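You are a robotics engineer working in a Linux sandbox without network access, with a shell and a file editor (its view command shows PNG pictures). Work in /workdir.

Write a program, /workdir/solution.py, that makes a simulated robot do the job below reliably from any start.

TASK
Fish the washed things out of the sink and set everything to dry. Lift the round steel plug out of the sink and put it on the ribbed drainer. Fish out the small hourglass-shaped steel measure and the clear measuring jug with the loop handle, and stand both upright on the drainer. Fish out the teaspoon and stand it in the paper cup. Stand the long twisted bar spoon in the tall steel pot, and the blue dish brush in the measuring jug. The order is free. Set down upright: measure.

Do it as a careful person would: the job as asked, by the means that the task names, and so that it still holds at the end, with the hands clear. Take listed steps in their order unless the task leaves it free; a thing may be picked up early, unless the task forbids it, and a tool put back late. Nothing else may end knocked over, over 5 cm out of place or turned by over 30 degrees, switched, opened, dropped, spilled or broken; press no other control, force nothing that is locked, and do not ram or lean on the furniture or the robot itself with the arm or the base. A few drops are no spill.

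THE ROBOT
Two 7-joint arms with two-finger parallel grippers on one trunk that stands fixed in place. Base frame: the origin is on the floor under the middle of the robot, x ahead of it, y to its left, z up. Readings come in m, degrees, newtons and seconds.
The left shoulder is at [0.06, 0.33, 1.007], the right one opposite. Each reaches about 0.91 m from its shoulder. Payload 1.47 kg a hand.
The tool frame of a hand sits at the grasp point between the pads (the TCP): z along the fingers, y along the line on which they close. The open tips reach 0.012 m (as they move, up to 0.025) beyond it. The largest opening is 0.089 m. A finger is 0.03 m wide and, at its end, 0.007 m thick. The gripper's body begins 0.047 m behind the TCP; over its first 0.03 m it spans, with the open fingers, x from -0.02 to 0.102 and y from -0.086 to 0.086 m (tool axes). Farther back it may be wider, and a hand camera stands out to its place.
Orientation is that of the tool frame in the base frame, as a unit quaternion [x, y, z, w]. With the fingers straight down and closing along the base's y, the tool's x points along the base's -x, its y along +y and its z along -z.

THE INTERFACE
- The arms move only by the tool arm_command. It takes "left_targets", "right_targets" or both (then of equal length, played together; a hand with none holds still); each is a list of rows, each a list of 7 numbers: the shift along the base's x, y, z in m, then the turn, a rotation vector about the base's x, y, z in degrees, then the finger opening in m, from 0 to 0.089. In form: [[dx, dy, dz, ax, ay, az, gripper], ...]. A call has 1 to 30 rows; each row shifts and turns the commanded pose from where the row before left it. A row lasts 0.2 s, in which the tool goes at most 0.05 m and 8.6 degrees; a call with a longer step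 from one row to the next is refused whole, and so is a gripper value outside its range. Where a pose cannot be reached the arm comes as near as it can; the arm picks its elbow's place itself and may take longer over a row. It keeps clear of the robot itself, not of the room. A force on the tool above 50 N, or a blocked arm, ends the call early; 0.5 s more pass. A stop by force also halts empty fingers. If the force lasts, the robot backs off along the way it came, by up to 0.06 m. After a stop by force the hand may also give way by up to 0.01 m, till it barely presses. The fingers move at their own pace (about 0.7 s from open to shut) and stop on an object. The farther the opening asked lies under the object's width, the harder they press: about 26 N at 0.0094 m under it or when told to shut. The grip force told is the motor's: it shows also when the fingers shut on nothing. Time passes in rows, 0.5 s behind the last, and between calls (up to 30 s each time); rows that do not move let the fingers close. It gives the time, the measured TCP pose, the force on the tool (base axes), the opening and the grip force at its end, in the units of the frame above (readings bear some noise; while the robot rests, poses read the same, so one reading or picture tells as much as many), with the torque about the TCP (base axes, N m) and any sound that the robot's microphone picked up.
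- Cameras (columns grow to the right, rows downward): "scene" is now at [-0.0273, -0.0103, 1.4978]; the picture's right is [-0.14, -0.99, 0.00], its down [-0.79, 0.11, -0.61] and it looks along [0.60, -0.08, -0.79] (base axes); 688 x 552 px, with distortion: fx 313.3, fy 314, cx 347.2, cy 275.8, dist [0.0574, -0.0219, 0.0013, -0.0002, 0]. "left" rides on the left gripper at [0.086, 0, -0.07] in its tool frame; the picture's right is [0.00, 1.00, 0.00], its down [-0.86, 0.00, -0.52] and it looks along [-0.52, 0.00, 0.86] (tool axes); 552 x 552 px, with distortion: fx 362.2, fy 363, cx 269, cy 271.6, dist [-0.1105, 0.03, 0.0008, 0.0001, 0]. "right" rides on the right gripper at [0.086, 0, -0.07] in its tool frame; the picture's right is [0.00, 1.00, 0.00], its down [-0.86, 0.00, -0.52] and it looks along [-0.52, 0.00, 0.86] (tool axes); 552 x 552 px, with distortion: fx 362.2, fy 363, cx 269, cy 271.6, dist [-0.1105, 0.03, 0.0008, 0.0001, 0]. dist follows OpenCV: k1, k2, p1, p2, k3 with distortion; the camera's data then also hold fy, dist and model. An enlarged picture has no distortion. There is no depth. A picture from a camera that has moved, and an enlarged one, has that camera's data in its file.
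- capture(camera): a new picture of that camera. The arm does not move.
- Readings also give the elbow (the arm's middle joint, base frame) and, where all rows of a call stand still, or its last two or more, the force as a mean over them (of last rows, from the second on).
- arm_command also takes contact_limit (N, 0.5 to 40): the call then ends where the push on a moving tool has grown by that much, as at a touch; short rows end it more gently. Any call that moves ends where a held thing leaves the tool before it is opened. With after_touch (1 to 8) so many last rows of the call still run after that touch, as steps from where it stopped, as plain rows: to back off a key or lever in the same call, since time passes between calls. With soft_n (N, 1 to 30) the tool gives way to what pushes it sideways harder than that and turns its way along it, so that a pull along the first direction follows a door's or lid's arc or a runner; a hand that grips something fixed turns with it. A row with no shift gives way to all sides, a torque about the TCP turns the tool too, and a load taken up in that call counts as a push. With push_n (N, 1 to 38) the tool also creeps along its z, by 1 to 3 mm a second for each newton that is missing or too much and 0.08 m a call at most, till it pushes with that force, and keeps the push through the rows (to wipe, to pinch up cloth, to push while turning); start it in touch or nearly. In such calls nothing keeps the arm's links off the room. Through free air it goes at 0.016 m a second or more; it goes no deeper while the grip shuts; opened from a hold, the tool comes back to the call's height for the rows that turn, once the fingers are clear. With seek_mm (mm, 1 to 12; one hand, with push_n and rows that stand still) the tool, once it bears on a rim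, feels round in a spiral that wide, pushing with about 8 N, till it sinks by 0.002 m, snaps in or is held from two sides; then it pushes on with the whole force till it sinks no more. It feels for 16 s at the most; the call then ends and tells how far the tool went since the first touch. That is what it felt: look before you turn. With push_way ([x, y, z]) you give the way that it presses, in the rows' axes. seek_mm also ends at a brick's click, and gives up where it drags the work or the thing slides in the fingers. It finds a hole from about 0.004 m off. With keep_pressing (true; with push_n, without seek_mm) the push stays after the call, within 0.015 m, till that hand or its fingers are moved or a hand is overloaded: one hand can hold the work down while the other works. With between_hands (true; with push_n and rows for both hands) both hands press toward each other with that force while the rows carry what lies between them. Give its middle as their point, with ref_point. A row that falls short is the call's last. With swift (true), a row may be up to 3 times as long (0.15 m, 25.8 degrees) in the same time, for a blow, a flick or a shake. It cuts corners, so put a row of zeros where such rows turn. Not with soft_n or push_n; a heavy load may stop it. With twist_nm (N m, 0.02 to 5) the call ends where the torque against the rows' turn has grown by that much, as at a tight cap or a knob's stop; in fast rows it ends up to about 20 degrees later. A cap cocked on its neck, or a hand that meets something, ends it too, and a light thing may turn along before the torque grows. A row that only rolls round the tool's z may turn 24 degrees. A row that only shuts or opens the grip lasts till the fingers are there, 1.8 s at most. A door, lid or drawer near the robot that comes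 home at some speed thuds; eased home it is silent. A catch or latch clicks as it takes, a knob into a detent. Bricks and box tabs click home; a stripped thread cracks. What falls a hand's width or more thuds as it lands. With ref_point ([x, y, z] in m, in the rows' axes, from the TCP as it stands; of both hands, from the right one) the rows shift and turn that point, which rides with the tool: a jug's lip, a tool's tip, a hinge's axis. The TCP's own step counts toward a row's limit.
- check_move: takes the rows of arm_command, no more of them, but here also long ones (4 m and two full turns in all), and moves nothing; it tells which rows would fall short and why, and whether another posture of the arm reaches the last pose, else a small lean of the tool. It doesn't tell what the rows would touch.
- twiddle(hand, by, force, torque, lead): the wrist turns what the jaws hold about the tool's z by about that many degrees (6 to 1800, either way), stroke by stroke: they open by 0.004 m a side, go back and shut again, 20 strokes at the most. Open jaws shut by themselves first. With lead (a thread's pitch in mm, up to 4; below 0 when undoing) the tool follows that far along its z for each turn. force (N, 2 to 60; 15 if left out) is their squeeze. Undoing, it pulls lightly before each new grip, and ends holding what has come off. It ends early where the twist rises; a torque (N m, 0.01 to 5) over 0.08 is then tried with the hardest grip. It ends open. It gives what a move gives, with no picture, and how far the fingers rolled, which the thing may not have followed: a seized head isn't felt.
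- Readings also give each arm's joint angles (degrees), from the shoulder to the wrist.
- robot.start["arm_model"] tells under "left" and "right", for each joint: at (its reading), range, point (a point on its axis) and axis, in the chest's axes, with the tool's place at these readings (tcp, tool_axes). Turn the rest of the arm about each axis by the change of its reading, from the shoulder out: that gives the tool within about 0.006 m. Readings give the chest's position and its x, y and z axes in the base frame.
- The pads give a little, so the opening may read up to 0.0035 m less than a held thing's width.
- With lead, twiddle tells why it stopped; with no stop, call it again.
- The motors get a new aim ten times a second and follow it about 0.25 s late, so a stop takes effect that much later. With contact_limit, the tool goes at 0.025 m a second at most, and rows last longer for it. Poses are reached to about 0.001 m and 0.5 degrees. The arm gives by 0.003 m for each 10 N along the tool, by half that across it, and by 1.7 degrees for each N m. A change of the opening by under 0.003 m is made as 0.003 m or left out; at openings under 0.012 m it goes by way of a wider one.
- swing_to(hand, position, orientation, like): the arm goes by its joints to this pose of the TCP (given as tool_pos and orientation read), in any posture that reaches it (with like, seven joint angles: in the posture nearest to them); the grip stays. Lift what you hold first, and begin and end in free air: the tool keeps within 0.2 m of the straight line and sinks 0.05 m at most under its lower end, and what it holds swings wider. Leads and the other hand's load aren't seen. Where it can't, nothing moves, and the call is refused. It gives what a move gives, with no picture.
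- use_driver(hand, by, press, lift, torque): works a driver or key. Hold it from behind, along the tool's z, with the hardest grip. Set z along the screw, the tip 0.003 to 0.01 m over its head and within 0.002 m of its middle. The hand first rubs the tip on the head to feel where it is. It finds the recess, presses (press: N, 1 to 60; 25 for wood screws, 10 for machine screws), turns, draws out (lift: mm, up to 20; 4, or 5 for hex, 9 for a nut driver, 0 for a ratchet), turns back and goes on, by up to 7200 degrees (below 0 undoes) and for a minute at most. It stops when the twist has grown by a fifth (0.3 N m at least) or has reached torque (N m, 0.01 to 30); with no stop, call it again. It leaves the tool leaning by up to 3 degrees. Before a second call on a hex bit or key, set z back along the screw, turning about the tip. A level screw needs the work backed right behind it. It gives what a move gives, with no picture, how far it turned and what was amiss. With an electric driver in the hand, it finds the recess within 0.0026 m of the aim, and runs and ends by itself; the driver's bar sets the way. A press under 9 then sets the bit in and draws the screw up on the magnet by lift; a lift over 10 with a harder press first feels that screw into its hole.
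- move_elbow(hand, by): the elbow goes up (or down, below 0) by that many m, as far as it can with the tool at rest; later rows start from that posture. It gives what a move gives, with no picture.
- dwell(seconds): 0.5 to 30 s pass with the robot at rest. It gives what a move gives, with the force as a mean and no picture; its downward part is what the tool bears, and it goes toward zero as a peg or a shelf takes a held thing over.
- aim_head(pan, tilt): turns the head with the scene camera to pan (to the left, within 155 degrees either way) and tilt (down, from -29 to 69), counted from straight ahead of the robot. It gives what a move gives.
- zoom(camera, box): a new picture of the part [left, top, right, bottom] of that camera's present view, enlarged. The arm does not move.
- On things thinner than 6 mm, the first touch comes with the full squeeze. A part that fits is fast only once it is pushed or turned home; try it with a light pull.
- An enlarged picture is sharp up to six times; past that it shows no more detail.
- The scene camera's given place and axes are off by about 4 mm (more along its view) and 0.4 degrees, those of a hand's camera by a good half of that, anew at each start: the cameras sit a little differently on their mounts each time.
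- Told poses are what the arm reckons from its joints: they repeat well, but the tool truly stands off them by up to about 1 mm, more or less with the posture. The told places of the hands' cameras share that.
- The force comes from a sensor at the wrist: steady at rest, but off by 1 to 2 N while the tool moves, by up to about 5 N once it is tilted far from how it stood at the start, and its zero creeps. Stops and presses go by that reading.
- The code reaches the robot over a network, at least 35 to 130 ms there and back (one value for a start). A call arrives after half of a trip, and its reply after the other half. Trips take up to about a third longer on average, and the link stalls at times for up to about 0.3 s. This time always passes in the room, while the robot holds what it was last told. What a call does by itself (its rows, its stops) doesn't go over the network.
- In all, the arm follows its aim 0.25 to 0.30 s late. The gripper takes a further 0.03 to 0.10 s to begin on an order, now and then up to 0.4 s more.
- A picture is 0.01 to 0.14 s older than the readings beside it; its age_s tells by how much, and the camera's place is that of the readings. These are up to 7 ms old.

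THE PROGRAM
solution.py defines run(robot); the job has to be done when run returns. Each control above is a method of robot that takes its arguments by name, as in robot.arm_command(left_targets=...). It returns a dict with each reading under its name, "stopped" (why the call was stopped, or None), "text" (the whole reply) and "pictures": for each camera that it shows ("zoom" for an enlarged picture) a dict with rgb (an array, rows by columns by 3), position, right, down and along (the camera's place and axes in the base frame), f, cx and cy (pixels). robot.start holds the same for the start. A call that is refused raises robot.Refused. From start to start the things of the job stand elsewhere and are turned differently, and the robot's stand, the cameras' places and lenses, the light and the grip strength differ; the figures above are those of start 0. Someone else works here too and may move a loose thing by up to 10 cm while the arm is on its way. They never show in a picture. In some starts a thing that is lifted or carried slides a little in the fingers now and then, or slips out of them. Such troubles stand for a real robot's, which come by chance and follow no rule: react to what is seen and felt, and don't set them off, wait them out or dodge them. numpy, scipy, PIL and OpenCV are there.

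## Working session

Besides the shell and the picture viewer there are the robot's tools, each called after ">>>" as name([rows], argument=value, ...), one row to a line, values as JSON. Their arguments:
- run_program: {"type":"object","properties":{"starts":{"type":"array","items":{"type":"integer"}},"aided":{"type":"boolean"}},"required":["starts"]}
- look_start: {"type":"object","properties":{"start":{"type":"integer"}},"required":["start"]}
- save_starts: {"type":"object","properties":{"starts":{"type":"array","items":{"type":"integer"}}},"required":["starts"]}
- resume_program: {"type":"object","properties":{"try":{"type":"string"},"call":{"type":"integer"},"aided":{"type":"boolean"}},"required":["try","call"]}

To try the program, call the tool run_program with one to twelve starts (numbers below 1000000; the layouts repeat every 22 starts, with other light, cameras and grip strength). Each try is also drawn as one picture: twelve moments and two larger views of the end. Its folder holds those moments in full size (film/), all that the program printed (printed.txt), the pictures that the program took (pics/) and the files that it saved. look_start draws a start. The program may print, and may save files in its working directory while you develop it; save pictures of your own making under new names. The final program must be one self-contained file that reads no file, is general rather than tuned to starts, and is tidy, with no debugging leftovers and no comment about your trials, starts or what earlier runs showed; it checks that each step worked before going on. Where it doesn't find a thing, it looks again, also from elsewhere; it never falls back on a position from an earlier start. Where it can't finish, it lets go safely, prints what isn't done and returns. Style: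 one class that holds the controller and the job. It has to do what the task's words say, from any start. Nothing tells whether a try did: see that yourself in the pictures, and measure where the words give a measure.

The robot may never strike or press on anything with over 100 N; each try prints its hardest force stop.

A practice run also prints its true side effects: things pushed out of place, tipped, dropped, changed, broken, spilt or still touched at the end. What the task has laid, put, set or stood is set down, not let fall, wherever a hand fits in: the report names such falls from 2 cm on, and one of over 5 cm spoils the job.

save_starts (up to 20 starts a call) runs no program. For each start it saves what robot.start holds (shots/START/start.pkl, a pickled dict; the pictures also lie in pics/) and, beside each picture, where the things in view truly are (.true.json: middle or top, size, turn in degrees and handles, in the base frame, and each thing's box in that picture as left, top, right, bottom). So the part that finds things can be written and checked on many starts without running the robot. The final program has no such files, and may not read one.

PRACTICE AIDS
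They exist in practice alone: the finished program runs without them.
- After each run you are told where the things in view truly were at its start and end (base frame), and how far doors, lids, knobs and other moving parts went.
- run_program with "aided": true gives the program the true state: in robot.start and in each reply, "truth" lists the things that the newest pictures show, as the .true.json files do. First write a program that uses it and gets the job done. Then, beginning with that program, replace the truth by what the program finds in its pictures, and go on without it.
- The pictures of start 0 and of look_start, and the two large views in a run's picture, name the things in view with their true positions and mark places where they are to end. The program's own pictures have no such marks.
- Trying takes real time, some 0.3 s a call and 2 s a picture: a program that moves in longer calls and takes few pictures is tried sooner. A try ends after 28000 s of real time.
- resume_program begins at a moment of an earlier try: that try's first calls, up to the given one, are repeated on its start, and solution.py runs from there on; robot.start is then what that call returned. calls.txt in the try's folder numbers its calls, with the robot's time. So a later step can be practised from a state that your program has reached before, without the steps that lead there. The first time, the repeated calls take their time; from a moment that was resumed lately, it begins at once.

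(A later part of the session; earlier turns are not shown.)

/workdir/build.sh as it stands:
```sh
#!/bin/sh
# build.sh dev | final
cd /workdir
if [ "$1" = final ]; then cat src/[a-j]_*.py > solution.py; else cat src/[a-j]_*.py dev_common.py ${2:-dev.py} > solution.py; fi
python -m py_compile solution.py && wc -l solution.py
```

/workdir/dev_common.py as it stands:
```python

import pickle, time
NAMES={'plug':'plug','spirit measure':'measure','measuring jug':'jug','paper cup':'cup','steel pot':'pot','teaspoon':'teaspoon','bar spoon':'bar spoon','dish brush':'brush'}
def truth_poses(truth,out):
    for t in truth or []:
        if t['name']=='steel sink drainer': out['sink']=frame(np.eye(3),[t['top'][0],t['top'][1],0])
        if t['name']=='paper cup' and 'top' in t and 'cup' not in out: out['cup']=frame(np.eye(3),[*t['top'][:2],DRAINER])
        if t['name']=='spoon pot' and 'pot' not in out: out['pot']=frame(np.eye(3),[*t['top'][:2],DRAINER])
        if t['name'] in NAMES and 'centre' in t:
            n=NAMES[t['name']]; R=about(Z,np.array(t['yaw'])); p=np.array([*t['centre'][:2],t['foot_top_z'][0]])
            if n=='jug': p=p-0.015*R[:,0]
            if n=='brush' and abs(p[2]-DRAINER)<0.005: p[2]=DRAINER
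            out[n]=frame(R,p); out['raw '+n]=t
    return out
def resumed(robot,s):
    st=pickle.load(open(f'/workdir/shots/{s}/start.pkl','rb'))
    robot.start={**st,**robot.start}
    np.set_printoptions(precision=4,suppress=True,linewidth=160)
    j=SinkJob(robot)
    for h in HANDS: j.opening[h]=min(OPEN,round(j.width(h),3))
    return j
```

>>> run_program(starts=[149,150,151,152,153,154,155,156,157,158,159,164], aided=true)

```text
start 149: the program ran to its end; ended at 515 s after 323 calls; force stops 0; side effects: none; picture: runs/038_start149/film.png
truly, at the start (base frame, m): plug middle [0.529, -0.295, 0.63], turned -106.0 degrees; steel sink drainer top [0.531, 0.22, 0.895], turned -90.0 degrees; spirit measure middle [0.684, -0.163, 0.661], turned -58.0 degrees; bar spoon middle [0.302, 0.118, 0.899], turned 80.0 degrees; teaspoon middle [0.311, -0.368, 0.624], turned 78.0 degrees; measuring jug middle [0.677, -0.33, 0.689], turned -91.0 degrees; dish brush middle [0.63, 0.279, 0.915], turned -151.0 degrees; jug top [0.677, -0.315, 0.621], turned -91.0 degrees; paper cup middle [0.428, 0.026, 0.951], turned 80.0 degrees; steel pot middle [0.582, 0.017, 0.96], turned 28.0 degrees; steel sink hot tap head middle [0.796, -0.213, 1.073], turned to 0.0 degrees (shut 0.0, open 85.0)
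truly, at the end (base frame, m): plug middle [0.456, 0.145, 0.908], turned -76.0 degrees; steel sink drainer top [0.531, 0.22, 0.895], turned -90.0 degrees; spirit measure middle [0.683, 0.12, 0.939], turned -62.0 degrees; bar spoon middle [0.613, 0.0, 1.025], turned 152.0 degrees; teaspoon middle [0.436, 0.015, 0.963], turned 98.0 degrees; measuring jug middle [0.444, 0.321, 0.967], turned -6.0 degrees; dish brush middle [0.432, 0.358, 1.018], turned -90.0 degrees; jug top [0.43, 0.323, 0.899], turned -6.0 degrees
truly, parts that move: steel sink hot tap head turns from 0 (shut) to 85 (open) degrees: 0 at the start, 0 to 0 on the way, 0 at the end; steel sink cold tap head turns from 0 (shut) to 85 (open) degrees: 0 at the start, 0 to 0 on the way, 0 at the end
232s !! setback reach bar spoon : the left arm stopped: stopped in row 4 (left hand): the held thing left the tool; the commanded pose is now the measured one
311s !! setback reach teaspoon : not where expected: teaspoon
439s !! setback put teaspoon : not where expected: teaspoon
everything is set to dry
516s S jug:er mea:er plu:er bru:el bar:el S bar:el tea:dr S tea:dr S tea:sr S tea:er real 984

start 150: the program ran to its end; ended at 439 s after 277 calls; force stops 0; side effects: none; picture: runs/038_start150/film.png
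truly, at the start (base frame, m): plug middle [0.554, -0.285, 0.63], turned -71.0 degrees; steel sink drainer top [0.531, 0.22, 0.895], turned -90.0 degrees; spirit measure middle [0.439, -0.312, 0.661], turned 51.0 degrees; bar spoon middle [0.379, 0.143, 0.899], turned 136.0 degrees; spoon pot top [0.603, 0.038, 0.899], turned -155.0 degrees; teaspoon middle [0.388, -0.086, 0.624], turned -5.0 degrees; paper cup top [0.402, 0.366, 0.9], turned 152.0 degrees; measuring jug middle [0.486, -0.48, 0.689], turned -18.0 degrees; dish brush middle [0.569, 0.248, 0.915], turned 72.0 degrees; jug top [0.472, -0.476, 0.621], turned -18.0 degrees; paper cup middle [0.402, 0.366, 0.951], turned 152.0 degrees; steel pot middle [0.603, 0.038, 0.96], turned -155.0 degrees
truly, at the end (base frame, m): plug middle [0.357, 0.07, 0.908], turned -12.0 degrees; steel sink drainer top [0.531, 0.22, 0.895], turned -90.0 degrees; spirit measure middle [0.707, 0.195, 0.939], turned 141.0 degrees; bar spoon middle [0.633, 0.018, 1.025], turned 150.0 degrees; spoon pot top [0.603, 0.038, 0.899], turned -155.0 degrees; teaspoon middle [0.421, 0.373, 0.965], turned -154.0 degrees; paper cup top [0.402, 0.366, 0.9], turned 151.0 degrees; measuring jug middle [0.375, 0.209, 0.967], turned 120.0 degrees; dish brush middle [0.401, 0.224, 1.016], turned -120.0 degrees; jug top [0.382, 0.197, 0.899], turned 120.0 degrees; paper cup middle [0.402, 0.366, 0.951], turned 151.0 degrees
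truly, parts that move: steel sink cold tap head turns from 0 (shut) to 85 (open) degrees: 0 at the start, 0 to 0 on the way, 0 at the end; steel sink hot tap head turns from 0 (shut) to 85 (open) degrees: 0 at the start, 0 to 0 on the way, 0 at the end
124s !! slid bar spoon 9 [ 8 -3 -2] tilt 67/67
252s !! setback reach teaspoon : not where expected: teaspoon
everything is set to dry
439s S mea:el plu:er bar:er jug:er bru:el tea:dr S tea:dr S tea:sr tea:er real 897

start 151: the program ran to its end; ended at 436 s after 278 calls; force stops 0; side effects: none; picture: runs/038_start151/film.png
truly, at the start (base frame, m): plug middle [0.586, -0.253, 0.63], turned 90.0 degrees; steel sink drainer top [0.581, 0.27, 0.895], turned -90.0 degrees; spirit measure middle [0.619, -0.071, 0.661], turned -179.0 degrees; bar spoon middle [0.471, 0.392, 0.899], turned -175.0 degrees; teaspoon middle [0.462, -0.272, 0.624], turned 64.0 degrees; paper cup top [0.569, 0.293, 0.9], turned -180.0 degrees; measuring jug middle [0.54, -0.435, 0.689], turned 179.0 degrees; dish brush middle [0.743, 0.419, 0.915], turned 110.0 degrees; jug top [0.554, -0.435, 0.621], turned 179.0 degrees; steel pot middle [0.619, 0.083, 0.96], turned -79.0 degrees
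truly, at the end (base frame, m): plug middle [0.759, 0.344, 0.908], turned 110.0 degrees; steel sink drainer top [0.581, 0.27, 0.895], turned -90.0 degrees; spirit measure middle [0.733, 0.196, 0.939], turned 56.0 degrees; bar spoon middle [0.637, 0.114, 1.025], turned -121.0 degrees; teaspoon middle [0.564, 0.284, 0.962], turned 60.0 degrees; paper cup top [0.569, 0.293, 0.9], turned -180.0 degrees; measuring jug middle [0.433, 0.182, 0.967], turned -90.0 degrees; dish brush middle [0.445, 0.229, 1.016], turned -110.0 degrees; jug top [0.433, 0.197, 0.899], turned -90.0 degrees
truly, parts that move: steel sink cold tap head turns from 0 (shut) to 85 (open) degrees: 0 at the start, 0 to 0 on the way, 0 at the end; spray bottle trigger turns from 0 (shut) to 20 (open) degrees: -0 at the start, -0 to -0 on the way, -0 at the end; steel sink hot tap head turns from 0 (shut) to 85 (open) degrees: 0 at the start, 0 to 0 on the way, 0 at the end
126s !! setback reach brush : not where expected: brush
178s !! setback put brush : the left arm stopped: stopped (left hand): the held thing left the tool; the commanded pose is now the measured one
306s !! slid bar spoon 8 [5 4 1] tilt 74/76
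everything is set to dry
436s S jug:er mea:el bru:el S bru:el S bru:el plu:el bar:el tea:sr tea:el real 831

start 152: the program ran to its end; ended at 348 s after 230 calls; force stops 0; side effects: none; picture: runs/038_start152/film.png
truly, at the start (base frame, m): plug middle [0.59, -0.284, 0.63], turned 45.0 degrees; steel sink drainer top [0.581, 0.22, 0.895], turned -90.0 degrees; spirit measure middle [0.421, -0.088, 0.661], turned 66.0 degrees; bar spoon middle [0.365, 0.157, 0.899], turned 84.0 degrees; teaspoon middle [0.462, -0.204, 0.624], turned 51.0 degrees; paper cup top [0.602, 0.233, 0.9], turned 173.0 degrees; measuring jug middle [0.522, -0.448, 0.689], turned 167.0 degrees; dish brush middle [0.533, 0.44, 0.915], turned 4.0 degrees; jug top [0.536, -0.451, 0.621], turned 167.0 degrees; steel pot middle [0.471, 0.018, 0.96], turned 64.0 degrees; paper cup middle [0.602, 0.233, 0.951], turned 173.0 degrees
truly, at the end (base frame, m): plug middle [0.457, 0.194, 0.908], turned 100.0 degrees; steel sink drainer top [0.581, 0.22, 0.895], turned -90.0 degrees; spirit measure middle [0.756, 0.321, 0.939], turned -88.0 degrees; bar spoon middle [0.503, 0.002, 1.025], turned 150.0 degrees; teaspoon middle [0.611, 0.248, 0.965], turned -120.0 degrees; paper cup top [0.602, 0.233, 0.9], turned 173.0 degrees; measuring jug middle [0.672, 0.083, 0.967], turned -39.0 degrees; dish brush middle [0.695, 0.071, 1.024], turned 149.0 degrees; jug top [0.661, 0.093, 0.899], turned -39.0 degrees
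truly, parts that move: steel sink cold tap head turns from 0 (shut) to 85 (open) degrees: 0 at the start, 0 to 0 on the way, 0 at the end; steel sink hot tap head turns from 0 (shut) to 85 (open) degrees: 0 at the start, 0 to 0 on the way, 0 at the end; spray bottle trigger turns from 0 (shut) to 20 (open) degrees: -0 at the start, -0 to -0 on the way, -0 at the end
everything is set to dry
348s S jug:er mea:el plu:er bru:el bar:el tea:sr tea:er real 694

start 153: the program ran to its end; ended at 353 s after 235 calls; force stops 0; side effects: none; picture: runs/038_start153/film.png
truly, at the start (base frame, m): plug middle [0.536, -0.303, 0.63], turned 90.0 degrees; steel sink drainer top [0.531, 0.22, 0.895], turned -90.0 degrees; spirit measure middle [0.464, -0.148, 0.661], turned 66.0 degrees; bar spoon middle [0.31, 0.15, 0.899], turned 90.0 degrees; spoon pot top [0.582, 0.092, 0.899], turned 158.0 degrees; teaspoon middle [0.662, -0.22, 0.624], turned 24.0 degrees; paper cup top [0.402, 0.359, 0.9], turned -13.0 degrees; measuring jug middle [0.389, -0.469, 0.689], turned -68.0 degrees; dish brush middle [0.632, 0.259, 0.915], turned 155.0 degrees; jug top [0.383, -0.456, 0.621], turned -68.0 degrees; paper cup middle [0.402, 0.359, 0.951], turned -13.0 degrees; steel pot middle [0.582, 0.092, 0.96], turned 158.0 degrees
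truly, at the end (base frame, m): plug middle [0.554, 0.295, 0.908], turned 91.0 degrees; steel sink drainer top [0.531, 0.22, 0.895], turned -90.0 degrees; spirit measure middle [0.703, 0.372, 0.939], turned 96.0 degrees; bar spoon middle [0.545, 0.09, 1.027], turned 0.0 degrees; teaspoon middle [0.416, 0.367, 0.964], turned -148.0 degrees; paper cup top [0.402, 0.359, 0.9], turned -13.0 degrees; measuring jug middle [0.422, 0.133, 0.967], turned -120.0 degrees; dish brush middle [0.411, 0.118, 1.016], turned 59.0 degrees; jug top [0.429, 0.146, 0.899], turned -120.0 degrees; paper cup middle [0.402, 0.359, 0.951], turned -13.0 degrees
truly, parts that move: steel sink cold tap head turns from 0 (shut) to 85 (open) degrees: 0 at the start, 0 to 0 on the way, 0 at the end; steel sink hot tap head turns from 0 (shut) to 85 (open) degrees: 0 at the start, 0 to 0 on the way, 0 at the end; spray bottle trigger turns from 0 (shut) to 20 (open) degrees: -0 at the start, -0 to -0 on the way, -0 at the end
233s !! TEXT put plug right hand out of reach, approached as far as the arm can: row 2 (row 2: the arm is stretched; short by 0.002 m and 3.0 degrees) [[46, 58, 3, 28, 0, 80, -12]]
235s !! TEXT put plug right hand out of reach, approached as far as the arm can: row 3 (row 3: the arm is stretched; short by 0.008 m and 1.0 degrees) [[47, 59, 2, 28, 0, 80, -12]]
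235s !! setback put plug : the right arm fell short
237s !! TEXT put plug right hand out of reach, approached as far as the arm can: row 1 (row 1: the arm is stretched; short by 0.007 m and 2.0 degrees) [[47, 61, 2, 25, 1, 82, -13]]
237s !! setback put plug : the right arm fell short
everything is set to dry
353s S jug:er mea:el tea:er bru:el plu:er plu:el bar:er real 660

start 154: the program ran to its end; ended at 378 s after 248 calls; force stops 0; side effects: none; picture: runs/038_start154/film.png
truly, at the start (base frame, m): plug middle [0.636, -0.403, 0.63], turned 90.0 degrees; steel sink drainer top [0.631, 0.12, 0.895], turned -90.0 degrees; spirit measure middle [0.704, -0.3, 0.661], turned 36.0 degrees; bar spoon middle [0.381, 0.057, 0.899], turned 85.0 degrees; spoon pot top [0.489, -0.03, 0.899], turned 105.0 degrees; teaspoon middle [0.523, -0.261, 0.624], turned 9.0 degrees; paper cup top [0.599, -0.03, 0.9], turned 91.0 degrees; measuring jug middle [0.583, -0.544, 0.689], turned 86.0 degrees; dish brush middle [0.681, 0.306, 0.915], turned 169.0 degrees; jug top [0.582, -0.559, 0.621], turned 86.0 degrees; steel pot middle [0.489, -0.03, 0.96], turned 105.0 degrees; paper cup middle [0.599, -0.03, 0.951], turned 91.0 degrees
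truly, at the end (base frame, m): plug middle [0.654, 0.096, 0.908], turned 117.0 degrees; steel sink drainer top [0.631, 0.12, 0.895], turned -90.0 degrees; spirit measure middle [0.779, -0.028, 0.939], turned -24.0 degrees; bar spoon middle [0.497, -0.065, 1.026], turned 114.0 degrees; teaspoon middle [0.597, -0.016, 0.963], turned -96.0 degrees; measuring jug middle [0.522, 0.182, 0.967], turned 121.0 degrees; dish brush middle [0.528, 0.201, 1.016], turned -90.0 degrees; jug top [0.53, 0.169, 0.899], turned 121.0 degrees
truly, parts that move: steel sink hot tap head turns from 0 (shut) to 85 (open) degrees: 0 at the start, 0 to 0 on the way, 0 at the end; steel sink cold tap head turns from 0 (shut) to 85 (open) degrees: 0 at the start, 0 to 0 on the way, 0 at the end
122s !! MOVED plug in reach plug [0.636, -0.403, 0.63] 90.0 0 -> [0.666, -0.412, 0.631] 89.0 0
122s !! MOVED plug in reach plug [0.666, -0.412, 0.631] 89.0 0 -> [0.683, -0.418, 0.631] 87.0 0
122s !! setback reach plug : not where expected: plug
193s !! TEXT put plug right hand out of reach, approached as far as the arm can: row 6 (row 6: the arm is stretched; short by 0.009 m and 0.0 degrees) [[36, 63, 1, 20, -2, 88, 6]]
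193s !! setback put plug : the right arm fell short
196s !! TEXT put plug right hand out of reach, approached as far as the arm can: row 2 (row 2: the arm is stretched; short by 0.01 m and 0.0 degrees) [[36, 58, 1, 29, -2, 84, 6]]
196s !! setback put plug : the right arm fell short
207s !! MOVED plug in reach brush [0.654, 0.095, 0.97] 117.0 0 -> [0.654, 0.096, 0.908] 117.0 0
300s !! MOVED bar spoon in reach teaspoon [0.51, -0.059, 1.026] 122.0 69 -> [0.516, -0.052, 1.026] 134.0 62
367s !! MOVED bar spoon in put teaspoon [0.516, -0.052, 1.026] 134.0 62 -> [0.504, -0.061, 1.026] 122.0 62
372s !! MOVED bar spoon in put teaspoon [0.504, -0.061, 1.026] 122.0 62 -> [0.497, -0.065, 1.026] 114.0 62
everything is set to dry
378s S jug:er mea:er plu:er S plu:er bru:el bar:er tea:sr tea:er real 733

start 155: the program ran to its end; ended at 385 s after 255 calls; force stops 0; side effects: none; picture: runs/038_start155/film.png
truly, at the start (base frame, m): plug middle [0.586, -0.253, 0.63], turned 90.0 degrees; steel sink drainer top [0.581, 0.27, 0.895], turned -90.0 degrees; spirit measure middle [0.642, -0.171, 0.661], turned -58.0 degrees; bar spoon middle [0.381, 0.225, 0.899], turned 114.0 degrees; teaspoon middle [0.74, -0.211, 0.624], turned -100.0 degrees; paper cup top [0.541, 0.274, 0.9], turned 22.0 degrees; measuring jug middle [0.433, -0.301, 0.689], turned -146.0 degrees; dish brush middle [0.673, 0.22, 0.915], turned 95.0 degrees; jug top [0.445, -0.293, 0.621], turned -146.0 degrees; paper cup middle [0.541, 0.274, 0.951], turned 22.0 degrees; steel pot middle [0.574, 0.124, 0.96], turned 180.0 degrees
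truly, at the end (base frame, m): plug middle [0.733, 0.247, 0.908], turned 145.0 degrees; steel sink drainer top [0.581, 0.27, 0.895], turned -90.0 degrees; spirit measure middle [0.757, 0.421, 0.939], turned -12.0 degrees; bar spoon middle [0.575, 0.088, 1.026], turned 91.0 degrees; teaspoon middle [0.55, 0.286, 0.963], turned -97.0 degrees; paper cup top [0.541, 0.275, 0.9], turned 22.0 degrees; measuring jug middle [0.47, 0.403, 0.967], turned 147.0 degrees; dish brush middle [0.482, 0.362, 1.008], turned 89.0 degrees; jug top [0.482, 0.395, 0.899], turned 147.0 degrees
truly, parts that move: steel sink hot tap head turns from 0 (shut) to 85 (open) degrees: 0 at the start, 0 to 0 on the way, 0 at the end; steel sink cold tap head turns from 0 (shut) to 85 (open) degrees: 0 at the start, 0 to 0 on the way, 0 at the end; spray bottle trigger turns from 0 (shut) to 20 (open) degrees: -0 at the start, -0 to -0 on the way, -0 at the end
141s !! slid brush 16 [-2  0  2] tilt 107/110
238s !! slid bar spoon 16 [ 2  0 -2] tilt 71/71
everything is set to dry
385s S jug:el mea:el bru:er plu:el bar:el tea:dr S tea:er real 768

start 156: the program ran to its end; ended at 413 s after 254 calls; force stops 0; side effects: none; picture: runs/038_start156/film.png
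truly, at the start (base frame, m): plug middle [0.538, -0.195, 0.63], turned -94.0 degrees; steel sink drainer top [0.531, 0.32, 0.895], turned -90.0 degrees; spirit measure middle [0.579, -0.107, 0.661], turned -137.0 degrees; bar spoon middle [0.31, 0.25, 0.899], turned 90.0 degrees; teaspoon middle [0.376, -0.106, 0.624], turned 106.0 degrees; paper cup top [0.544, 0.274, 0.9], turned 89.0 degrees; measuring jug middle [0.444, -0.357, 0.689], turned -49.0 degrees; dish brush middle [0.67, 0.477, 0.915], turned 129.0 degrees; jug top [0.434, -0.346, 0.621], turned -49.0 degrees; steel pot middle [0.513, 0.124, 0.96], turned 59.0 degrees; paper cup middle [0.544, 0.274, 0.951], turned 89.0 degrees; steel sink hot tap head middle [0.796, -0.113, 1.073], turned to 0.0 degrees (shut 0.0, open 85.0)
truly, at the end (base frame, m): plug middle [0.705, 0.27, 0.908], turned -126.0 degrees; steel sink drainer top [0.531, 0.32, 0.895], turned -90.0 degrees; spirit measure middle [0.707, 0.173, 0.939], turned 168.0 degrees; bar spoon middle [0.533, 0.095, 1.026], turned 124.0 degrees; teaspoon middle [0.552, 0.289, 0.964], turned -120.0 degrees; paper cup top [0.544, 0.274, 0.9], turned 89.0 degrees; measuring jug middle [0.351, 0.446, 0.967], turned 161.0 degrees; dish brush middle [0.364, 0.484, 1.022], turned -89.0 degrees; jug top [0.365, 0.441, 0.899], turned 161.0 degrees
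truly, parts that move: steel sink hot tap head turns from 0 (shut) to 85 (open) degrees: 0 at the start, 0 to 0 on the way, 0 at the end; steel sink cold tap head turns from 0 (shut) to 85 (open) degrees: 0 at the start, 0 to 0 on the way, 0 at the end; spray bottle trigger turns from 0 (shut) to 20 (open) degrees: -0 at the start, -0 to -0 on the way, -0 at the end
80s !! slid jug 13 [1 1 2] tilt 1/3
102s !! MOVED jug in reach measure [0.441, 0.448, 0.967] 161.0 0 -> [0.351, 0.446, 0.967] 161.0 0
245s !! setback put brush : not where expected: jug
262s !! slid brush 21 [ 2  0 -3] tilt 6/6
everything is set to dry
413s S jug:el mea:el plu:el tea:er bru:el S bru:el bar:er real 826

start 157: the program ran to its end; ended at 508 s after 342 calls; force stops 1, the hardest at 50 N; side effects: none; picture: runs/038_start157/film.png
truly, at the start (base frame, m): plug middle [0.666, -0.131, 0.63], turned 94.0 degrees; steel sink drainer top [0.681, 0.37, 0.895], turned -90.0 degrees; spirit measure middle [0.754, -0.044, 0.661], turned 43.0 degrees; bar spoon middle [0.439, 0.349, 0.899], turned -92.0 degrees; spoon pot top [0.755, 0.186, 0.899], turned -78.0 degrees; teaspoon middle [0.673, 0.047, 0.624], turned 16.0 degrees; paper cup top [0.754, 0.348, 0.9], turned -175.0 degrees; measuring jug middle [0.829, -0.313, 0.69], turned -95.0 degrees; dish brush middle [0.78, 0.495, 0.915], turned 5.0 degrees; jug top [0.831, -0.298, 0.621], turned -95.0 degrees
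truly, at the end (base frame, m): plug middle [0.653, 0.519, 0.908], turned -38.0 degrees; steel sink drainer top [0.681, 0.37, 0.895], turned -90.0 degrees; spirit measure middle [0.555, 0.419, 0.939], turned 159.0 degrees; bar spoon middle [0.774, 0.217, 1.026], turned -121.0 degrees; spoon pot top [0.755, 0.186, 0.899], turned -78.0 degrees; teaspoon middle [0.764, 0.366, 0.965], turned -155.0 degrees; paper cup top [0.754, 0.348, 0.9], turned -175.0 degrees; measuring jug middle [0.54, 0.233, 0.967], turned -40.0 degrees; dish brush middle [0.546, 0.208, 1.019], turned 120.0 degrees; jug top [0.529, 0.243, 0.899], turned -40.0 degrees
truly, parts that move: steel sink hot tap head turns from 0 (shut) to 85 (open) degrees: 0 at the start, 0 to 0 on the way, 0 at the end
49s !! MOVED jug in reach jug [0.829, -0.313, 0.69] -95.0 0 -> [0.777, -0.31, 0.689] -96.0 0
49s !! setback reach jug : not where expected: jug
116s !! slid jug 24 [5 2 2] tilt 5/8
191s !! setback put plug : the left arm stopped: stopped (left hand): the held thing left the tool; the commanded pose is now the measured one
192s !! TEXT put plug stops so far: 2, the hardest at 50 N
192s !! setback put plug : the left arm stopped: stopped in row 1 (left hand): the force on the tool passed its limit at 50 N (the readings are from after the stop); the command
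everything is set to dry
508s S jug:er S jug:er mea:el plu:el S bru:el bar:el plu:sr plu:el tea:sr tea:el real 965

start 158: the program ran to its end; ended at 427 s after 272 calls; force stops 0; side effects: none; picture: runs/038_start158/film.png
truly, at the start (base frame, m): plug middle [0.574, -0.241, 0.63], turned -92.0 degrees; steel sink drainer top [0.581, 0.27, 0.895], turned -90.0 degrees; spirit measure middle [0.751, -0.138, 0.661], turned -88.0 degrees; bar spoon middle [0.497, 0.235, 0.899], turned 158.0 degrees; spoon pot top [0.647, 0.109, 0.899], turned 86.0 degrees; teaspoon middle [0.667, -0.208, 0.624], turned -82.0 degrees; paper cup top [0.367, 0.432, 0.9], turned 90.0 degrees; measuring jug middle [0.496, -0.426, 0.689], turned -9.0 degrees; dish brush middle [0.547, 0.433, 0.915], turned -29.0 degrees; jug top [0.481, -0.424, 0.621], turned -9.0 degrees; paper cup middle [0.367, 0.432, 0.951], turned 90.0 degrees; steel pot middle [0.647, 0.109, 0.96], turned 86.0 degrees
truly, at the end (base frame, m): plug middle [0.758, 0.269, 0.908], turned -122.0 degrees; steel sink drainer top [0.581, 0.27, 0.895], turned -90.0 degrees; spirit measure middle [0.528, 0.271, 0.939], turned 5.0 degrees; bar spoon middle [0.645, 0.073, 1.025], turned 88.0 degrees; spoon pot top [0.647, 0.109, 0.899], turned 86.0 degrees; teaspoon middle [0.377, 0.449, 0.966], turned -118.0 degrees; paper cup top [0.367, 0.432, 0.9], turned 90.0 degrees; measuring jug middle [0.423, 0.157, 0.967], turned 120.0 degrees; dish brush middle [0.416, 0.117, 1.016], turned 60.0 degrees; jug top [0.431, 0.145, 0.899], turned 120.0 degrees; paper cup middle [0.367, 0.432, 0.951], turned 90.0 degrees
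truly, parts that move: spray bottle trigger turns from 0 (shut) to 20 (open) degrees: -0 at the start, -0 to -0 on the way, -0 at the end; steel sink hot tap head turns from 0 (shut) to 85 (open) degrees: 0 at the start, 0 to 0 on the way, 0 at the end
179s !! slid bar spoon 10 [-1  0 -1] tilt 70/70
291s !! slid teaspoon 8 [-1  0  2] tilt 61/65
340s !! slid teaspoon 11 [0 0 0] tilt 83/84
355s !! slid teaspoon 10 [1 1 1] tilt 5/5
everything is set to dry
427s S jug:er plu:el bru:el bar:el mea:er tea:er tea:er tea:er real 843

start 159: the program ran to its end; ended at 365 s after 243 calls; force stops 0; side effects: none; picture: runs/038_start159/film.png
truly, at the start (base frame, m): plug middle [0.617, -0.257, 0.63], turned 19.0 degrees; steel sink drainer top [0.631, 0.27, 0.895], turned -90.0 degrees; spirit measure middle [0.717, -0.139, 0.661], turned -149.0 degrees; bar spoon middle [0.41, 0.2, 0.899], turned 90.0 degrees; spoon pot top [0.723, 0.106, 0.899], turned 119.0 degrees; teaspoon middle [0.619, -0.094, 0.624], turned -109.0 degrees; measuring jug middle [0.764, -0.28, 0.689], turned 95.0 degrees; dish brush middle [0.77, 0.372, 0.915], turned -29.0 degrees; jug top [0.765, -0.295, 0.621], turned 95.0 degrees; paper cup middle [0.538, 0.264, 0.951], turned -119.0 degrees
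truly, at the end (base frame, m): plug middle [0.456, 0.121, 0.908], turned -132.0 degrees; steel sink drainer top [0.631, 0.27, 0.895], turned -90.0 degrees; spirit measure middle [0.556, 0.121, 0.939], turned -119.0 degrees; bar spoon middle [0.753, 0.086, 1.025], turned 150.0 degrees; spoon pot top [0.723, 0.106, 0.899], turned 119.0 degrees; teaspoon middle [0.542, 0.272, 0.961], turned -119.0 degrees; paper cup top [0.538, 0.264, 0.9], turned -119.0 degrees; measuring jug middle [0.473, 0.384, 0.967], turned -120.0 degrees; dish brush middle [0.465, 0.427, 1.017], turned -60.0 degrees; jug top [0.481, 0.396, 0.899], turned -120.0 degrees
truly, parts that move: steel sink hot tap head turns from 0 (shut) to 85 (open) degrees: 0 at the start, 0 to 0 on the way, 0 at the end; spray bottle trigger turns from 0 (shut) to 20 (open) degrees: -0 at the start, -0 to -0 on the way, -0 at the end
everything is set to dry
365s S mea:er bar:el plu:er jug:sr jug:el bru:el tea:sr tea:er real 709

start 164: the program ran to its end; ended at 430 s after 276 calls; force stops 0; side effects: none; picture: runs/038_start164/film.png
truly, at the start (base frame, m): plug middle [0.657, -0.19, 0.63], turned 126.0 degrees; steel sink drainer top [0.631, 0.32, 0.895], turned -90.0 degrees; spirit measure middle [0.775, -0.024, 0.661], turned 0.0 degrees; bar spoon middle [0.478, 0.172, 0.9], turned 148.0 degrees; spoon pot top [0.683, 0.215, 0.899], turned 166.0 degrees; teaspoon middle [0.508, -0.062, 0.624], turned -45.0 degrees; paper cup top [0.528, 0.521, 0.9], turned 165.0 degrees; measuring jug middle [0.486, -0.268, 0.689], turned 96.0 degrees; dish brush middle [0.736, 0.467, 0.915], turned -5.0 degrees; jug top [0.488, -0.283, 0.621], turned 96.0 degrees; steel pot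 middle [0.683, 0.215, 0.96], turned 166.0 degrees
truly, at the end (base frame, m): plug middle [0.784, 0.396, 0.908], turned 156.0 degrees; steel sink drainer top [0.631, 0.32, 0.895], turned -90.0 degrees; spirit measure middle [0.455, 0.168, 0.939], turned 30.0 degrees; bar spoon middle [0.701, 0.184, 1.025], turned 120.0 degrees; teaspoon middle [0.541, 0.528, 0.964], turned -150.0 degrees; paper cup top [0.528, 0.521, 0.9], turned 165.0 degrees; measuring jug middle [0.5, 0.334, 0.967], turned 126.0 degrees; dish brush middle [0.531, 0.285, 1.008], turned 126.0 degrees; jug top [0.508, 0.323, 0.899], turned 126.0 degrees
truly, parts that move: steel sink hot tap head turns from 0 (shut) to 85 (open) degrees: 0 at the start, 0 to 0 on the way, 0 at the end
62s !! slid jug 10 [-1  0  0] tilt 1/1
118s !! setback put brush : not where expected: brush
182s !! slid plug 11 [4 5 3] tilt 9/0
193s !! slid plug 13 [-5 -1 -5] tilt 0/9
347s !! setback reach teaspoon : not where expected: teaspoon
everything is set to dry
430s S jug:el bru:el S plu:el bar:el mea:er tea:sr tea:el S tea:el real 815
```

```bash
cd /workdir && ./build.sh final
```

```text
1689 solution.py
```

```bash
cd /workdir; awk '$1>170 && $1<225' runs/038_start157/log.txt | cut -c1-260; echo; awk '$1>205 && $1<262' runs/038_start153/log.txt | cut -c1-200
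```

```text
 172.8     glide clear 52 arm 132 q4 82
 172.8     pic 34 left
 172.8     pic 35 scene
 172.8       follow measure  n2 s 0.64 shift 1.9 err [1 1 0] tilt 0/0 was [0 2 0] tilt 0/0
 172.8 == plan plug end left 4.0 0s real 366
 179.9     swing left 5.0s to [ 0.649 -0.122  0.744]
 179.9     pic 36 left
 179.9     pic 37 scene
 179.9       follow plug  n2 s 0.94 shift 1.3 err [-2  1  0] tilt 0/0 was [-1  0  0] tilt 0/0
 181.7     glide clear 30 arm 42 q4 53
 181.7     pic 38 left
 181.7     pic 39 scene
 181.7       follow plug  n2 s 1.02 shift 0.9 err [-3  1  0] tilt 0/0 was [-2  1  0] tilt 0/0
 184.2     glide clear 4 arm 20 q4 42
 184.2    reached [-1.2 -0.9 -0.8] tool tilt 15
 185.7    width plug 0.0209 24.1
 187.1     glide clear 31 arm 31 q4 45
 188.5     glide clear 42 arm 42 q4 50
 188.5 == put plug
 190.7 !! setback put plug : the left arm stopped: stopped (left hand): the held thing left the tool; the commanded pose is now the measured one
 190.7    tools [array([ 0.73 , -0.122,  0.898]), array([ 0.288, -0.486,  1.324])] [0.0, 0.0221] None
 191.4     stop dwell stopped (left hand): the arm was blocked; the commanded pose is now the measured one None [[5.7, 0.5, 9.1], [-1.8, -0.5, -0.3]]
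 191.4    width plug 0.0 18.2
 192.1 !! TEXT put plug stops so far: 2, the hardest at 50 N
 192.1     stop arm_command stopped in row 1 (left hand): the force on the tool passed its limit at 50 N (the readings are from after the stop); the commanded pose is now the measured one None [[1.6, -0.3, 2.1], [-0.6, -0.9, -0.2]]
 192.1     glide clear 12 arm 12 q4 43
 192.1 !! setback put plug : the left arm stopped: stopped in row 1 (left hand): the force on the tool passed its limit at 50 N (the readings are from after the stop); the command
 192.1    tools [array([ 0.67 , -0.081,  0.652]), array([ 0.283, -0.485,  1.328])] [0.0, 0.0221] None
 192.1 == search {'plug'}
 204.4     swing left 12.3s to [0.284 0.486 1.328]
 204.4     pic 40 scene
 209.0     swing right 2.8s to [ 0.665 -0.069  1.012]
 209.0     pic 41 right
 210.8     swing right 1.8s to [ 0.643 -0.266  1.005]
 210.8     pic 42 right
 214.7     swing right 3.9s to [ 0.283 -0.486  1.328]
 214.7     pic 43 scene
 219.6     swing left 2.4s to [0.557 0.474 1.267]
 219.6     pic 44 left
 221.5     swing left 1.9s to [0.557 0.268 1.267]
 221.5     pic 45 left
 221.5       follow pot  n3 s 1.37 shift 0.2 err [-2  1  0] tilt 0/0 was [-2  1  0] tilt 0/0
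 221.5       follow cup  n3 s 1.41 shift 0.3 err [-1  0  0] tilt 0/0 was [-1  0  0] tilt 0/0
 221.5       sight plug 0.617 3 0.92
 221.5       sight plug 0.895 3 0.59
 221.5    locate plug [-1  0  0] tilt 0/0  
 221.5 == plan brush end left 0.2 1s real 453

 205.8     swing left 4.1s to [0.283 0.487 1.328]
 214.1     swing right 6.4s to [ 0.536 -0.286  0.744]
 214.1     pic 39 right
 214.1     pic 40 scene
 214.1       follow plug  n2 s 1.00 shift 0.4 err [ 0 -1  0] tilt 0/0 was [ 0 -1  0] tilt 0/0
 215.8     glide clear 30 arm 95 q4 123
 215.8     pic 41 right
 215.8     pic 42 scene
 215.8       follow plug  n2 s 1.01 shift 0.5 err [ 0 -1  0] tilt 0/0 was [ 0 -1  0] tilt 0/0
 218.2     glide clear 3 arm 110 q4 121
 218.2    reached [-0.3 -0.3 -0.4] tool tilt 15
 219.6    width plug 0.02 27.5
 220.9     glide clear 58 arm 103 q4 122
 222.3     glide clear 76 arm 95 q4 124
 222.3 == put plug
 231.3     swing right 9.0s to [0.556 0.225 0.998]
 231.3     pic 43 right
 231.3     pic 44 scene
 231.3    width plug 0.02 27.8
 231.3       follow plug held n2 s 0.68 shift 2.4 err [ 0 -2 -2] tilt 6/0 was [ 0 -1 -1] tilt 0/0
 231.3       follow measure  n2 s 0.86 shift 7.6 err [-5 -5  0] tilt 0/0 was [1 0 0] tilt 0/0
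 233.1 !! TEXT put plug right hand out of reach, approached as far as the arm can: row 2 (row 2: the arm is stretched; short by 0.002 m and 3.0 degrees) [[46, 58, 3, 28, 0, 80, -12]]
 233.1    short [-2.9 -2.   2. ] w 0.02
 233.1     glide clear 34 arm 64 q4 28
 234.7 !! TEXT put plug right hand out of reach, approached as far as the arm can: row 3 (row 3: the arm is stretched; short by 0.008 m and 1.0 degrees) [[47, 59, 2, 28, 0, 80, -12]]
 234.7    short [-3.6 -2.8 32.7] w 0.02
 234.7     glide clear 26 arm 53 q4 28
 234.7 !! setback put plug : the right arm fell short
 234.7    tools [array([0.283, 0.486, 1.328]), array([0.555, 0.224, 0.98 ])] [0.0396, 0.02] None
 236.2    width plug 0.02 27.9
 237.1 !! TEXT put plug right hand out of reach, approached as far as the arm can: row 1 (row 1: the arm is stretched; short by 0.007 m and 2.0 degrees) [[47, 61, 2, 25, 1, 82, -13]]
 237.1    short [ -3.6  -3.4 -14.4] w 0.02
 237.1     glide clear 26 arm 50 q4 25
 237.1 !! setback put plug : the right arm fell short
 237.1    tools [array([0.283, 0.486, 1.328]), array([0.555, 0.223, 0.981])] [0.0396, 0.02] None
 237.1 == put plug
 250.9     swing right 13.8s to [ 0.426 -0.222  0.718]
 250.9     pic 45 right
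 250.9     pic 46 scene
 250.9    width plug 0.02 28.2
 250.9       follow plug held n2 s 0.57 shift 6.0 err [-2  1  4] tilt 0/6 was [-1 -1 -1] tilt 0/6
 251.9     glide clear 63 arm 63 q4 144
 254.4     glide clear 38 arm 47 q4 141
 255.4     glide clear 33 arm 50 q4 140
 256.8     stop arm_command stopped in row 3 (right hand): the force on the tool changed by as much as was asked; the commanded pose now lies on the row's line, as far along as the tool got None [[0.1
 256.8     glide clear 33 arm 50 q4 140
 256.8    short [0.3 0.5 7. ] w 0.02
 260.4     glide clear 77 arm 77 q4 143
 260.4     pic 47 right
 260.4     pic 48 scene
 260.4       follow plug  n2 s 1.05 shift 2.4 err [-1 -1  0] tilt 0/0 was [-3  1  0] tilt 0/0
 260.4 == plan plug end left 0.2 0s real 481
```

```bash
cd /workdir && awk '$1>172 && $1<200' runs/038_start154/log.txt | cut -c1-200; echo ...; awk '$1>255' runs/038_start154/log.txt | grep -v "pic " | cut -c1-170 | awk '$1<280 || $1>345'; cat runs/038_*/log.txt | grep "glide clear" | awk '{print $6}' | sort -n | head -20 | tr '\n' ' '; echo; cat runs/038_*/log.txt | grep "glide clear" | awk '{print $8}' | sort -n | head -60 | tr '\n' ' '
```

```text
 181.1     swing right 10.2s to [0.659 0.098 0.997]
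 181.1     pic 37 right
 181.1     pic 38 scene
 181.1    width plug 0.0208 28.3
 181.1       follow plug held n2 s 0.58 shift 4.3 err [ 0 -1 -3] tilt 6/0 was [1 0 0] tilt 0/0
 183.6    short [-2.5 -1.1 -1.9] w 0.0208
 183.6     glide clear 37 arm 112 q4 14
 186.2     glide clear 33 arm 79 q4 32
 187.2     glide clear 34 arm 76 q4 30
 189.3     stop arm_command stopped in row 8 (right hand): the force on the tool changed by as much as was asked; the commanded pose now lies on the row's line, as far along as the tool got None [[0.3
 189.3     glide clear 28 arm 72 q4 33
 189.3    short [-0.1  0.2 -0.3] w 0.0208
 192.7 !! TEXT put plug right hand out of reach, approached as far as the arm can: row 6 (row 6: the arm is stretched; short by 0.009 m and 0.0 degrees) [[36, 63, 1, 20, -2, 88, 6]]
 192.7    short [  1.7   0.8 -26.9] w 0.0364
 192.7     glide clear 25 arm 104 q4 20
 192.7 !! setback put plug : the right arm fell short
 192.7    tools [array([0.283, 0.487, 1.328]), array([0.654, 0.096, 0.98 ])] [0.0888, 0.0364] None
 195.7 !! TEXT put plug right hand out of reach, approached as far as the arm can: row 2 (row 2: the arm is stretched; short by 0.01 m and 0.0 degrees) [[36, 58, 1, 29, -2, 84, 6]]
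 195.7    short [  0.1  -0.2 -18.7] w 0.0364
 195.7     glide clear 23 arm 108 q4 29
 195.7 !! setback put plug : the right arm fell short
 195.7    tools [array([0.283, 0.487, 1.328]), array([0.653, 0.095, 0.988])] [0.0888, 0.0364] None
 195.7 == plan brush end left 1.3 1s real 377
...
 255.9     glide clear 13 arm 90 q4 148
 257.2     stop arm_command stopped in row 4 (right hand): the force on the tool changed by as much as was asked; the commanded pose now lies on the row's line, as far al
 257.2     glide clear 13 arm 90 q4 148
 257.2    short [ 0.1 -0.1  5. ] w 0.0324
 257.2    reached [ 0.1 -0.1  5. ] tool tilt 42
 260.2     stop arm_command stopped in row 6 (right hand): the force on the tool changed by as much as was asked; the commanded pose now lies on the row's line, as far al
 260.2     glide clear 17 arm 88 q4 148
 261.6    width bar spoon 0.0044 25.8
 263.0     glide clear 21 arm 94 q4 147
 264.4     glide clear 21 arm 110 q4 146
 264.4 == put bar spoon
 269.7     swing right 5.3s to [ 0.502 -0.091  1.271]
 269.7    width bar spoon 0.004 25.8
 269.7       follow bar spoon held n2 s 0.51 shift 6.5 err [-4  0  2] tilt 75/74 was [0 1 0] tilt 74/74
 269.7       follow pot  n2 s 0.98 shift 0.4 err [-2 -1  0] tilt 0/0 was [-1  0  0] tilt 0/0
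 271.2     glide clear 34 arm 320 q4 93
 277.0     glide clear 9 arm 238 q4 119
 278.8     glide clear 6 arm 213 q4 122
 346.0    width teaspoon 0.0084 28.4
 347.4     glide clear 48 arm 78 q4 72
 348.8     glide clear 55 arm 55 q4 74
 348.8 == put teaspoon
 354.9     swing right 6.1s to [ 0.598 -0.016  1.15 ]
 354.9    width teaspoon 0.0084 28.1
 354.9       follow teaspoon held n2 s 0.57 shift 7.3 err [3 5 4] tilt 72/68 was [2 1 3] tilt 69/68
 354.9       follow cup  n2 s 0.71 shift 1.0 err [-2  0  0] tilt 0/0 was [-1  0  0] tilt 0/0
 356.4     glide clear 35 arm 152 q4 72
 361.6     glide clear 11 arm 76 q4 92
 363.2     stop arm_command stopped in row 5 (right hand): the force on the tool changed by as much as was asked; the commanded pose now lies on the row's line, as far al
 363.2     glide clear 9 arm 72 q4 92
 363.2    short [ 0.6  0.1 17.5] w 0.0084
 366.9     glide clear 63 arm 137 q4 85
 366.9 !! MOVED bar spoon in put teaspoon [0.516, -0.052, 1.026] 134.0 62 -> [0.504, -0.061, 1.026] 122.0 62
 366.9       follow cup  n2 s 0.70 shift 0.0 err [-2  0  0] tilt 0/0 was [-2  0  0] tilt 0/0
 366.9       standing teaspoon n2 s 0.81 err [ 0  4 -7] tilt 72/66
 371.6     swing right 4.7s to [ 0.283 -0.486  1.328]
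 371.6 !! MOVED bar spoon in put teaspoon [0.504, -0.061, 1.026] 122.0 62 -> [0.497, -0.065, 1.026] 114.0 62
 374.7     swing left 1.6s to [0.552 0.307 1.245]
 374.7       follow jug  n2 s 1.11 shift 3.3 err [-3 -1  0] tilt 0/0 was [-1 -1  0] tilt 0/0
 374.7       follow pot  n2 s 1.05 shift 1.6 err [-2 -2  0](old) tilt 0/0 was [ 0 -1  0](old) tilt 0/0
 374.7       follow measure  n2 s 0.95 shift 1.2 err [ 0 -1  0] tilt 0/0 was [1 0 0] tilt 0/0
 374.7       follow cup  n2 s 1.14 shift 1.5 err [-2 -1  0](old) tilt 0/0 was [-2  0  0](old) tilt 0/0
 374.7       follow plug  n2 s 0.90 shift 1.1 err [-1 -1  0] tilt 0/0 was [ 0 -1  0] tilt 0/0
 374.7       standing bar spoon n2 s 0.81 err [-6 -1 13] tilt 67/62
 374.7       standing teaspoon n2 s 0.63 err [8 7 0] tilt 72/66
 374.7       standing brush n2 s 0.89 err [-2 -2 -1] tilt 60/62
 378.4     swing left 3.7s to [0.284 0.486 1.329]
 378.4 S jug:er mea:er plu:er S plu:er bru:el bar:er tea:sr tea:er real 733
6 10 11 11 11 12 12 13 14 15 16 16 17 17 18 19 19 20 20 20 
14 16 20 25 28 28 29 30 32 33 34 38 39 39 40 42 43 43 44 44 45 45 45 46 46 46 46 47 47 48 48 49 49 50 50 50 50 50 50 50 50 50 50 51 51 51 51 51 51 51 52 52 52 52 53 53 53 53 53 53 
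```

```bash
cd /workdir && awk '$2>183 && $2<206' runs/038_start157/calls.txt; ls runs/038_start157/film; grep -h -A3 "held thing left the tool" runs/0{2,3}*/log.txt | grep -B2 "stop dwell" | cut -c1-200 | head -20; grep -c "stop dwell" runs/0*/log.txt | grep -v ":0"
```

```text
123 184.2 s arm_command
124 185.7 s arm_command
125 187.1 s arm_command
126 188.5 s arm_command
127 190.7 s swing_to
128 191.4 s dwell
129 192.1 s arm_command
130 194.3 s swing_to
131 195.5 s swing_to
132 197.5 s swing_to
133 199.4 s swing_to
134 202.0 s swing_to
135 204.4 s swing_to
136 204.5 s zoom
00_0s.png
01_37s.png
02_62s.png
03_87s.png
04_111s.png
05_144s.png
06_180s.png
07_227s.png
08_286s.png
09_335s.png
10_418s.png
11_508s.png
 190.7 !! setback put plug : the left arm stopped: stopped (left hand): the held thing left the tool; the commanded pose is now the measured one
 190.7    tools [array([ 0.73 , -0.122,  0.898]), array([ 0.288, -0.486,  1.324])] [0.0, 0.0221] None
 191.4     stop dwell stopped (left hand): the arm was blocked; the commanded pose is now the measured one None [[5.7, 0.5, 9.1], [-1.8, -0.5, -0.3]]
runs/038_start157/log.txt:1
```

```bash
cd /workdir && cat > solution.py <<'EOF'
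def brief(r):
    print(' | '.join(l for l in r['text'].splitlines() if not l.startswith(('right', 'chest', 'head', 'truth')))[:900])
def run(robot):
    brief(robot.start)
    for k in range(3):
        brief(robot.dwell(seconds=0.5))
EOF
```

```text
(no output)
```

>>> resume_program(try="038_start157", call=127, aided=true)

```text
start 157: the program ran to its end; ended at 193 s after 3 calls; force stops 1, the hardest at 50 N; side effects: sink drain1 plug was dropped, not set down; plug was let fall 22 cm into its place; picture: runs/039_start157/film.png
truly, at the start (base frame, m): plug middle [0.666, -0.131, 0.63], turned 94.0 degrees; steel sink drainer top [0.681, 0.37, 0.895], turned -90.0 degrees; spirit measure middle [0.754, -0.044, 0.661], turned 43.0 degrees; bar spoon middle [0.439, 0.349, 0.899], turned -92.0 degrees; spoon pot top [0.755, 0.186, 0.899], turned -78.0 degrees; teaspoon middle [0.673, 0.047, 0.624], turned 16.0 degrees; paper cup top [0.754, 0.348, 0.9], turned -175.0 degrees; measuring jug middle [0.829, -0.313, 0.69], turned -95.0 degrees; dish brush middle [0.78, 0.495, 0.915], turned 5.0 degrees; jug top [0.831, -0.298, 0.621], turned -95.0 degrees
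truly, at the end (base frame, m): plug middle [0.79, -0.14, 0.63], turned 84.0 degrees; steel sink drainer top [0.681, 0.37, 0.895], turned -90.0 degrees; spirit measure middle [0.555, 0.419, 0.939], turned 159.0 degrees; bar spoon middle [0.439, 0.349, 0.899], turned -92.0 degrees; spoon pot top [0.755, 0.186, 0.899], turned -78.0 degrees; teaspoon middle [0.673, 0.047, 0.624], turned 16.0 degrees; paper cup top [0.754, 0.348, 0.9], turned -175.0 degrees; measuring jug middle [0.54, 0.233, 0.967], turned -40.0 degrees; dish brush middle [0.78, 0.495, 0.915], turned 5.0 degrees; jug top [0.529, 0.243, 0.899], turned -40.0 degrees; steel pot middle [0.755, 0.186, 0.96], turned -78.0 degrees
truly, parts that move: steel sink hot tap head turns from 0 (shut) to 85 (open) degrees: 0 at the start, 0 to 0 on the way, 0 at the end
time_s: 190.7 | left_tool_pos: [0.7304, -0.1226, 0.8977] | left_orientation: [0.953, -0.213, 0.208, 0.064] | left_ft_force: [5.8, -7.1, -10.3] | left_moment: [0.53, 0.15, 0.11] | left_grip_width: 0.0 | left_grasp_force: 18.1 | left_joint angles: [33.7, 62.1, 2.4, 42.0, -5.3, 50.8, 11.5] | left_elbow: [0.2939, 0.1721, 1.0978] | heard: thud | stopped (left hand): the held thing left the tool; the commanded pose is now the measured one
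time_s: 191.4 | left_tool_pos: [0.7055, -0.1051, 0.7553] | left_orientation: [0.967, -0.217, 0.132, 0.036] | left_ft_force: [5.7, 0.5, 9.1] | left_mean force: [1.7, 1.83, -8.95] | left_moment: [-0.11, 0.92, -0.19] | left_grip_width: 0.0 | left_grasp_force: 18.3 | left_joint angles: [33.4, 73.0, 2.5, 41.4, -5.2, 50.1, 11.3] | left_elbow: [0.3047, 0.166, 1.0431] | stops so far: 1 | stopped (left hand): the arm was blocked; the commanded pose is now the measured one
time_s: 192.1 | left_tool_pos: [0.6697, -0.0811, 0.6518] | left_orientation: [0.973, -0.219, 0.066, 0.011] | left_ft_force: [1.6, -0.3, 2.1] | left_mean force: [-3.1, 2.79, 5.55] | left_moment: [0.01, 0.17, -0.02] | left_grip_width: 0.0 | left_grasp_force: 17.5 | left_joint angles: [33.4, 80.0, 2.4, 42.8, -5.1, 49.8, 11.2] | left_elbow: [0.3069, 0.1641, 1.006] | stops so far: 2, the hardest at 50 N | stopped (left hand): the force on the tool passed its limit at 50 N (the readings are from after the stop); the commanded pose is now the measured one
time_s: 193.1 | left_tool_pos: [0.6644, -0.0782, 0.6427] | left_orientation: [0.974, -0.22, 0.06, 0.009] | left_ft_force: [1.8, 0.2, 1.3] | left_mean force: [1.03, 0.18, 0.95] | left_moment: [-0.03, 0.09, -0.02] | left_grip_width: 0.0 | left_grasp_force: 17.8 | left_joint angles: [33.4, 80.2, 2.4, 43.7, -5.1, 49.5, 11.3] | left_elbow: [0.3069, 0.1641, 1.0051] | stops so far: 2, the hardest at 50 N
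```

```bash
cd /workdir && ./build.sh final
```

```text
1689 solution.py
```

```bash
cd /workdir && cat > solution.py <<'EOF'
def brief(r):
    print(r['time_s'], r['left_tool_pos'], r['left_joint angles'], r['left_ft_force'], (r['stopped'] or '')[:60], [l for l in r['text'].splitlines() if 'lean' in l or 'reach' in l or 'heard' in l])
def run(robot):
    brief(robot.start)
    for k in range(4):
        brief(robot.arm_command(left_targets=[[-0.005, 0, 0.02 * (k < 2), 0, 0, 0, 0.0]] * 2))
EOF
```

```text
(no output)
```

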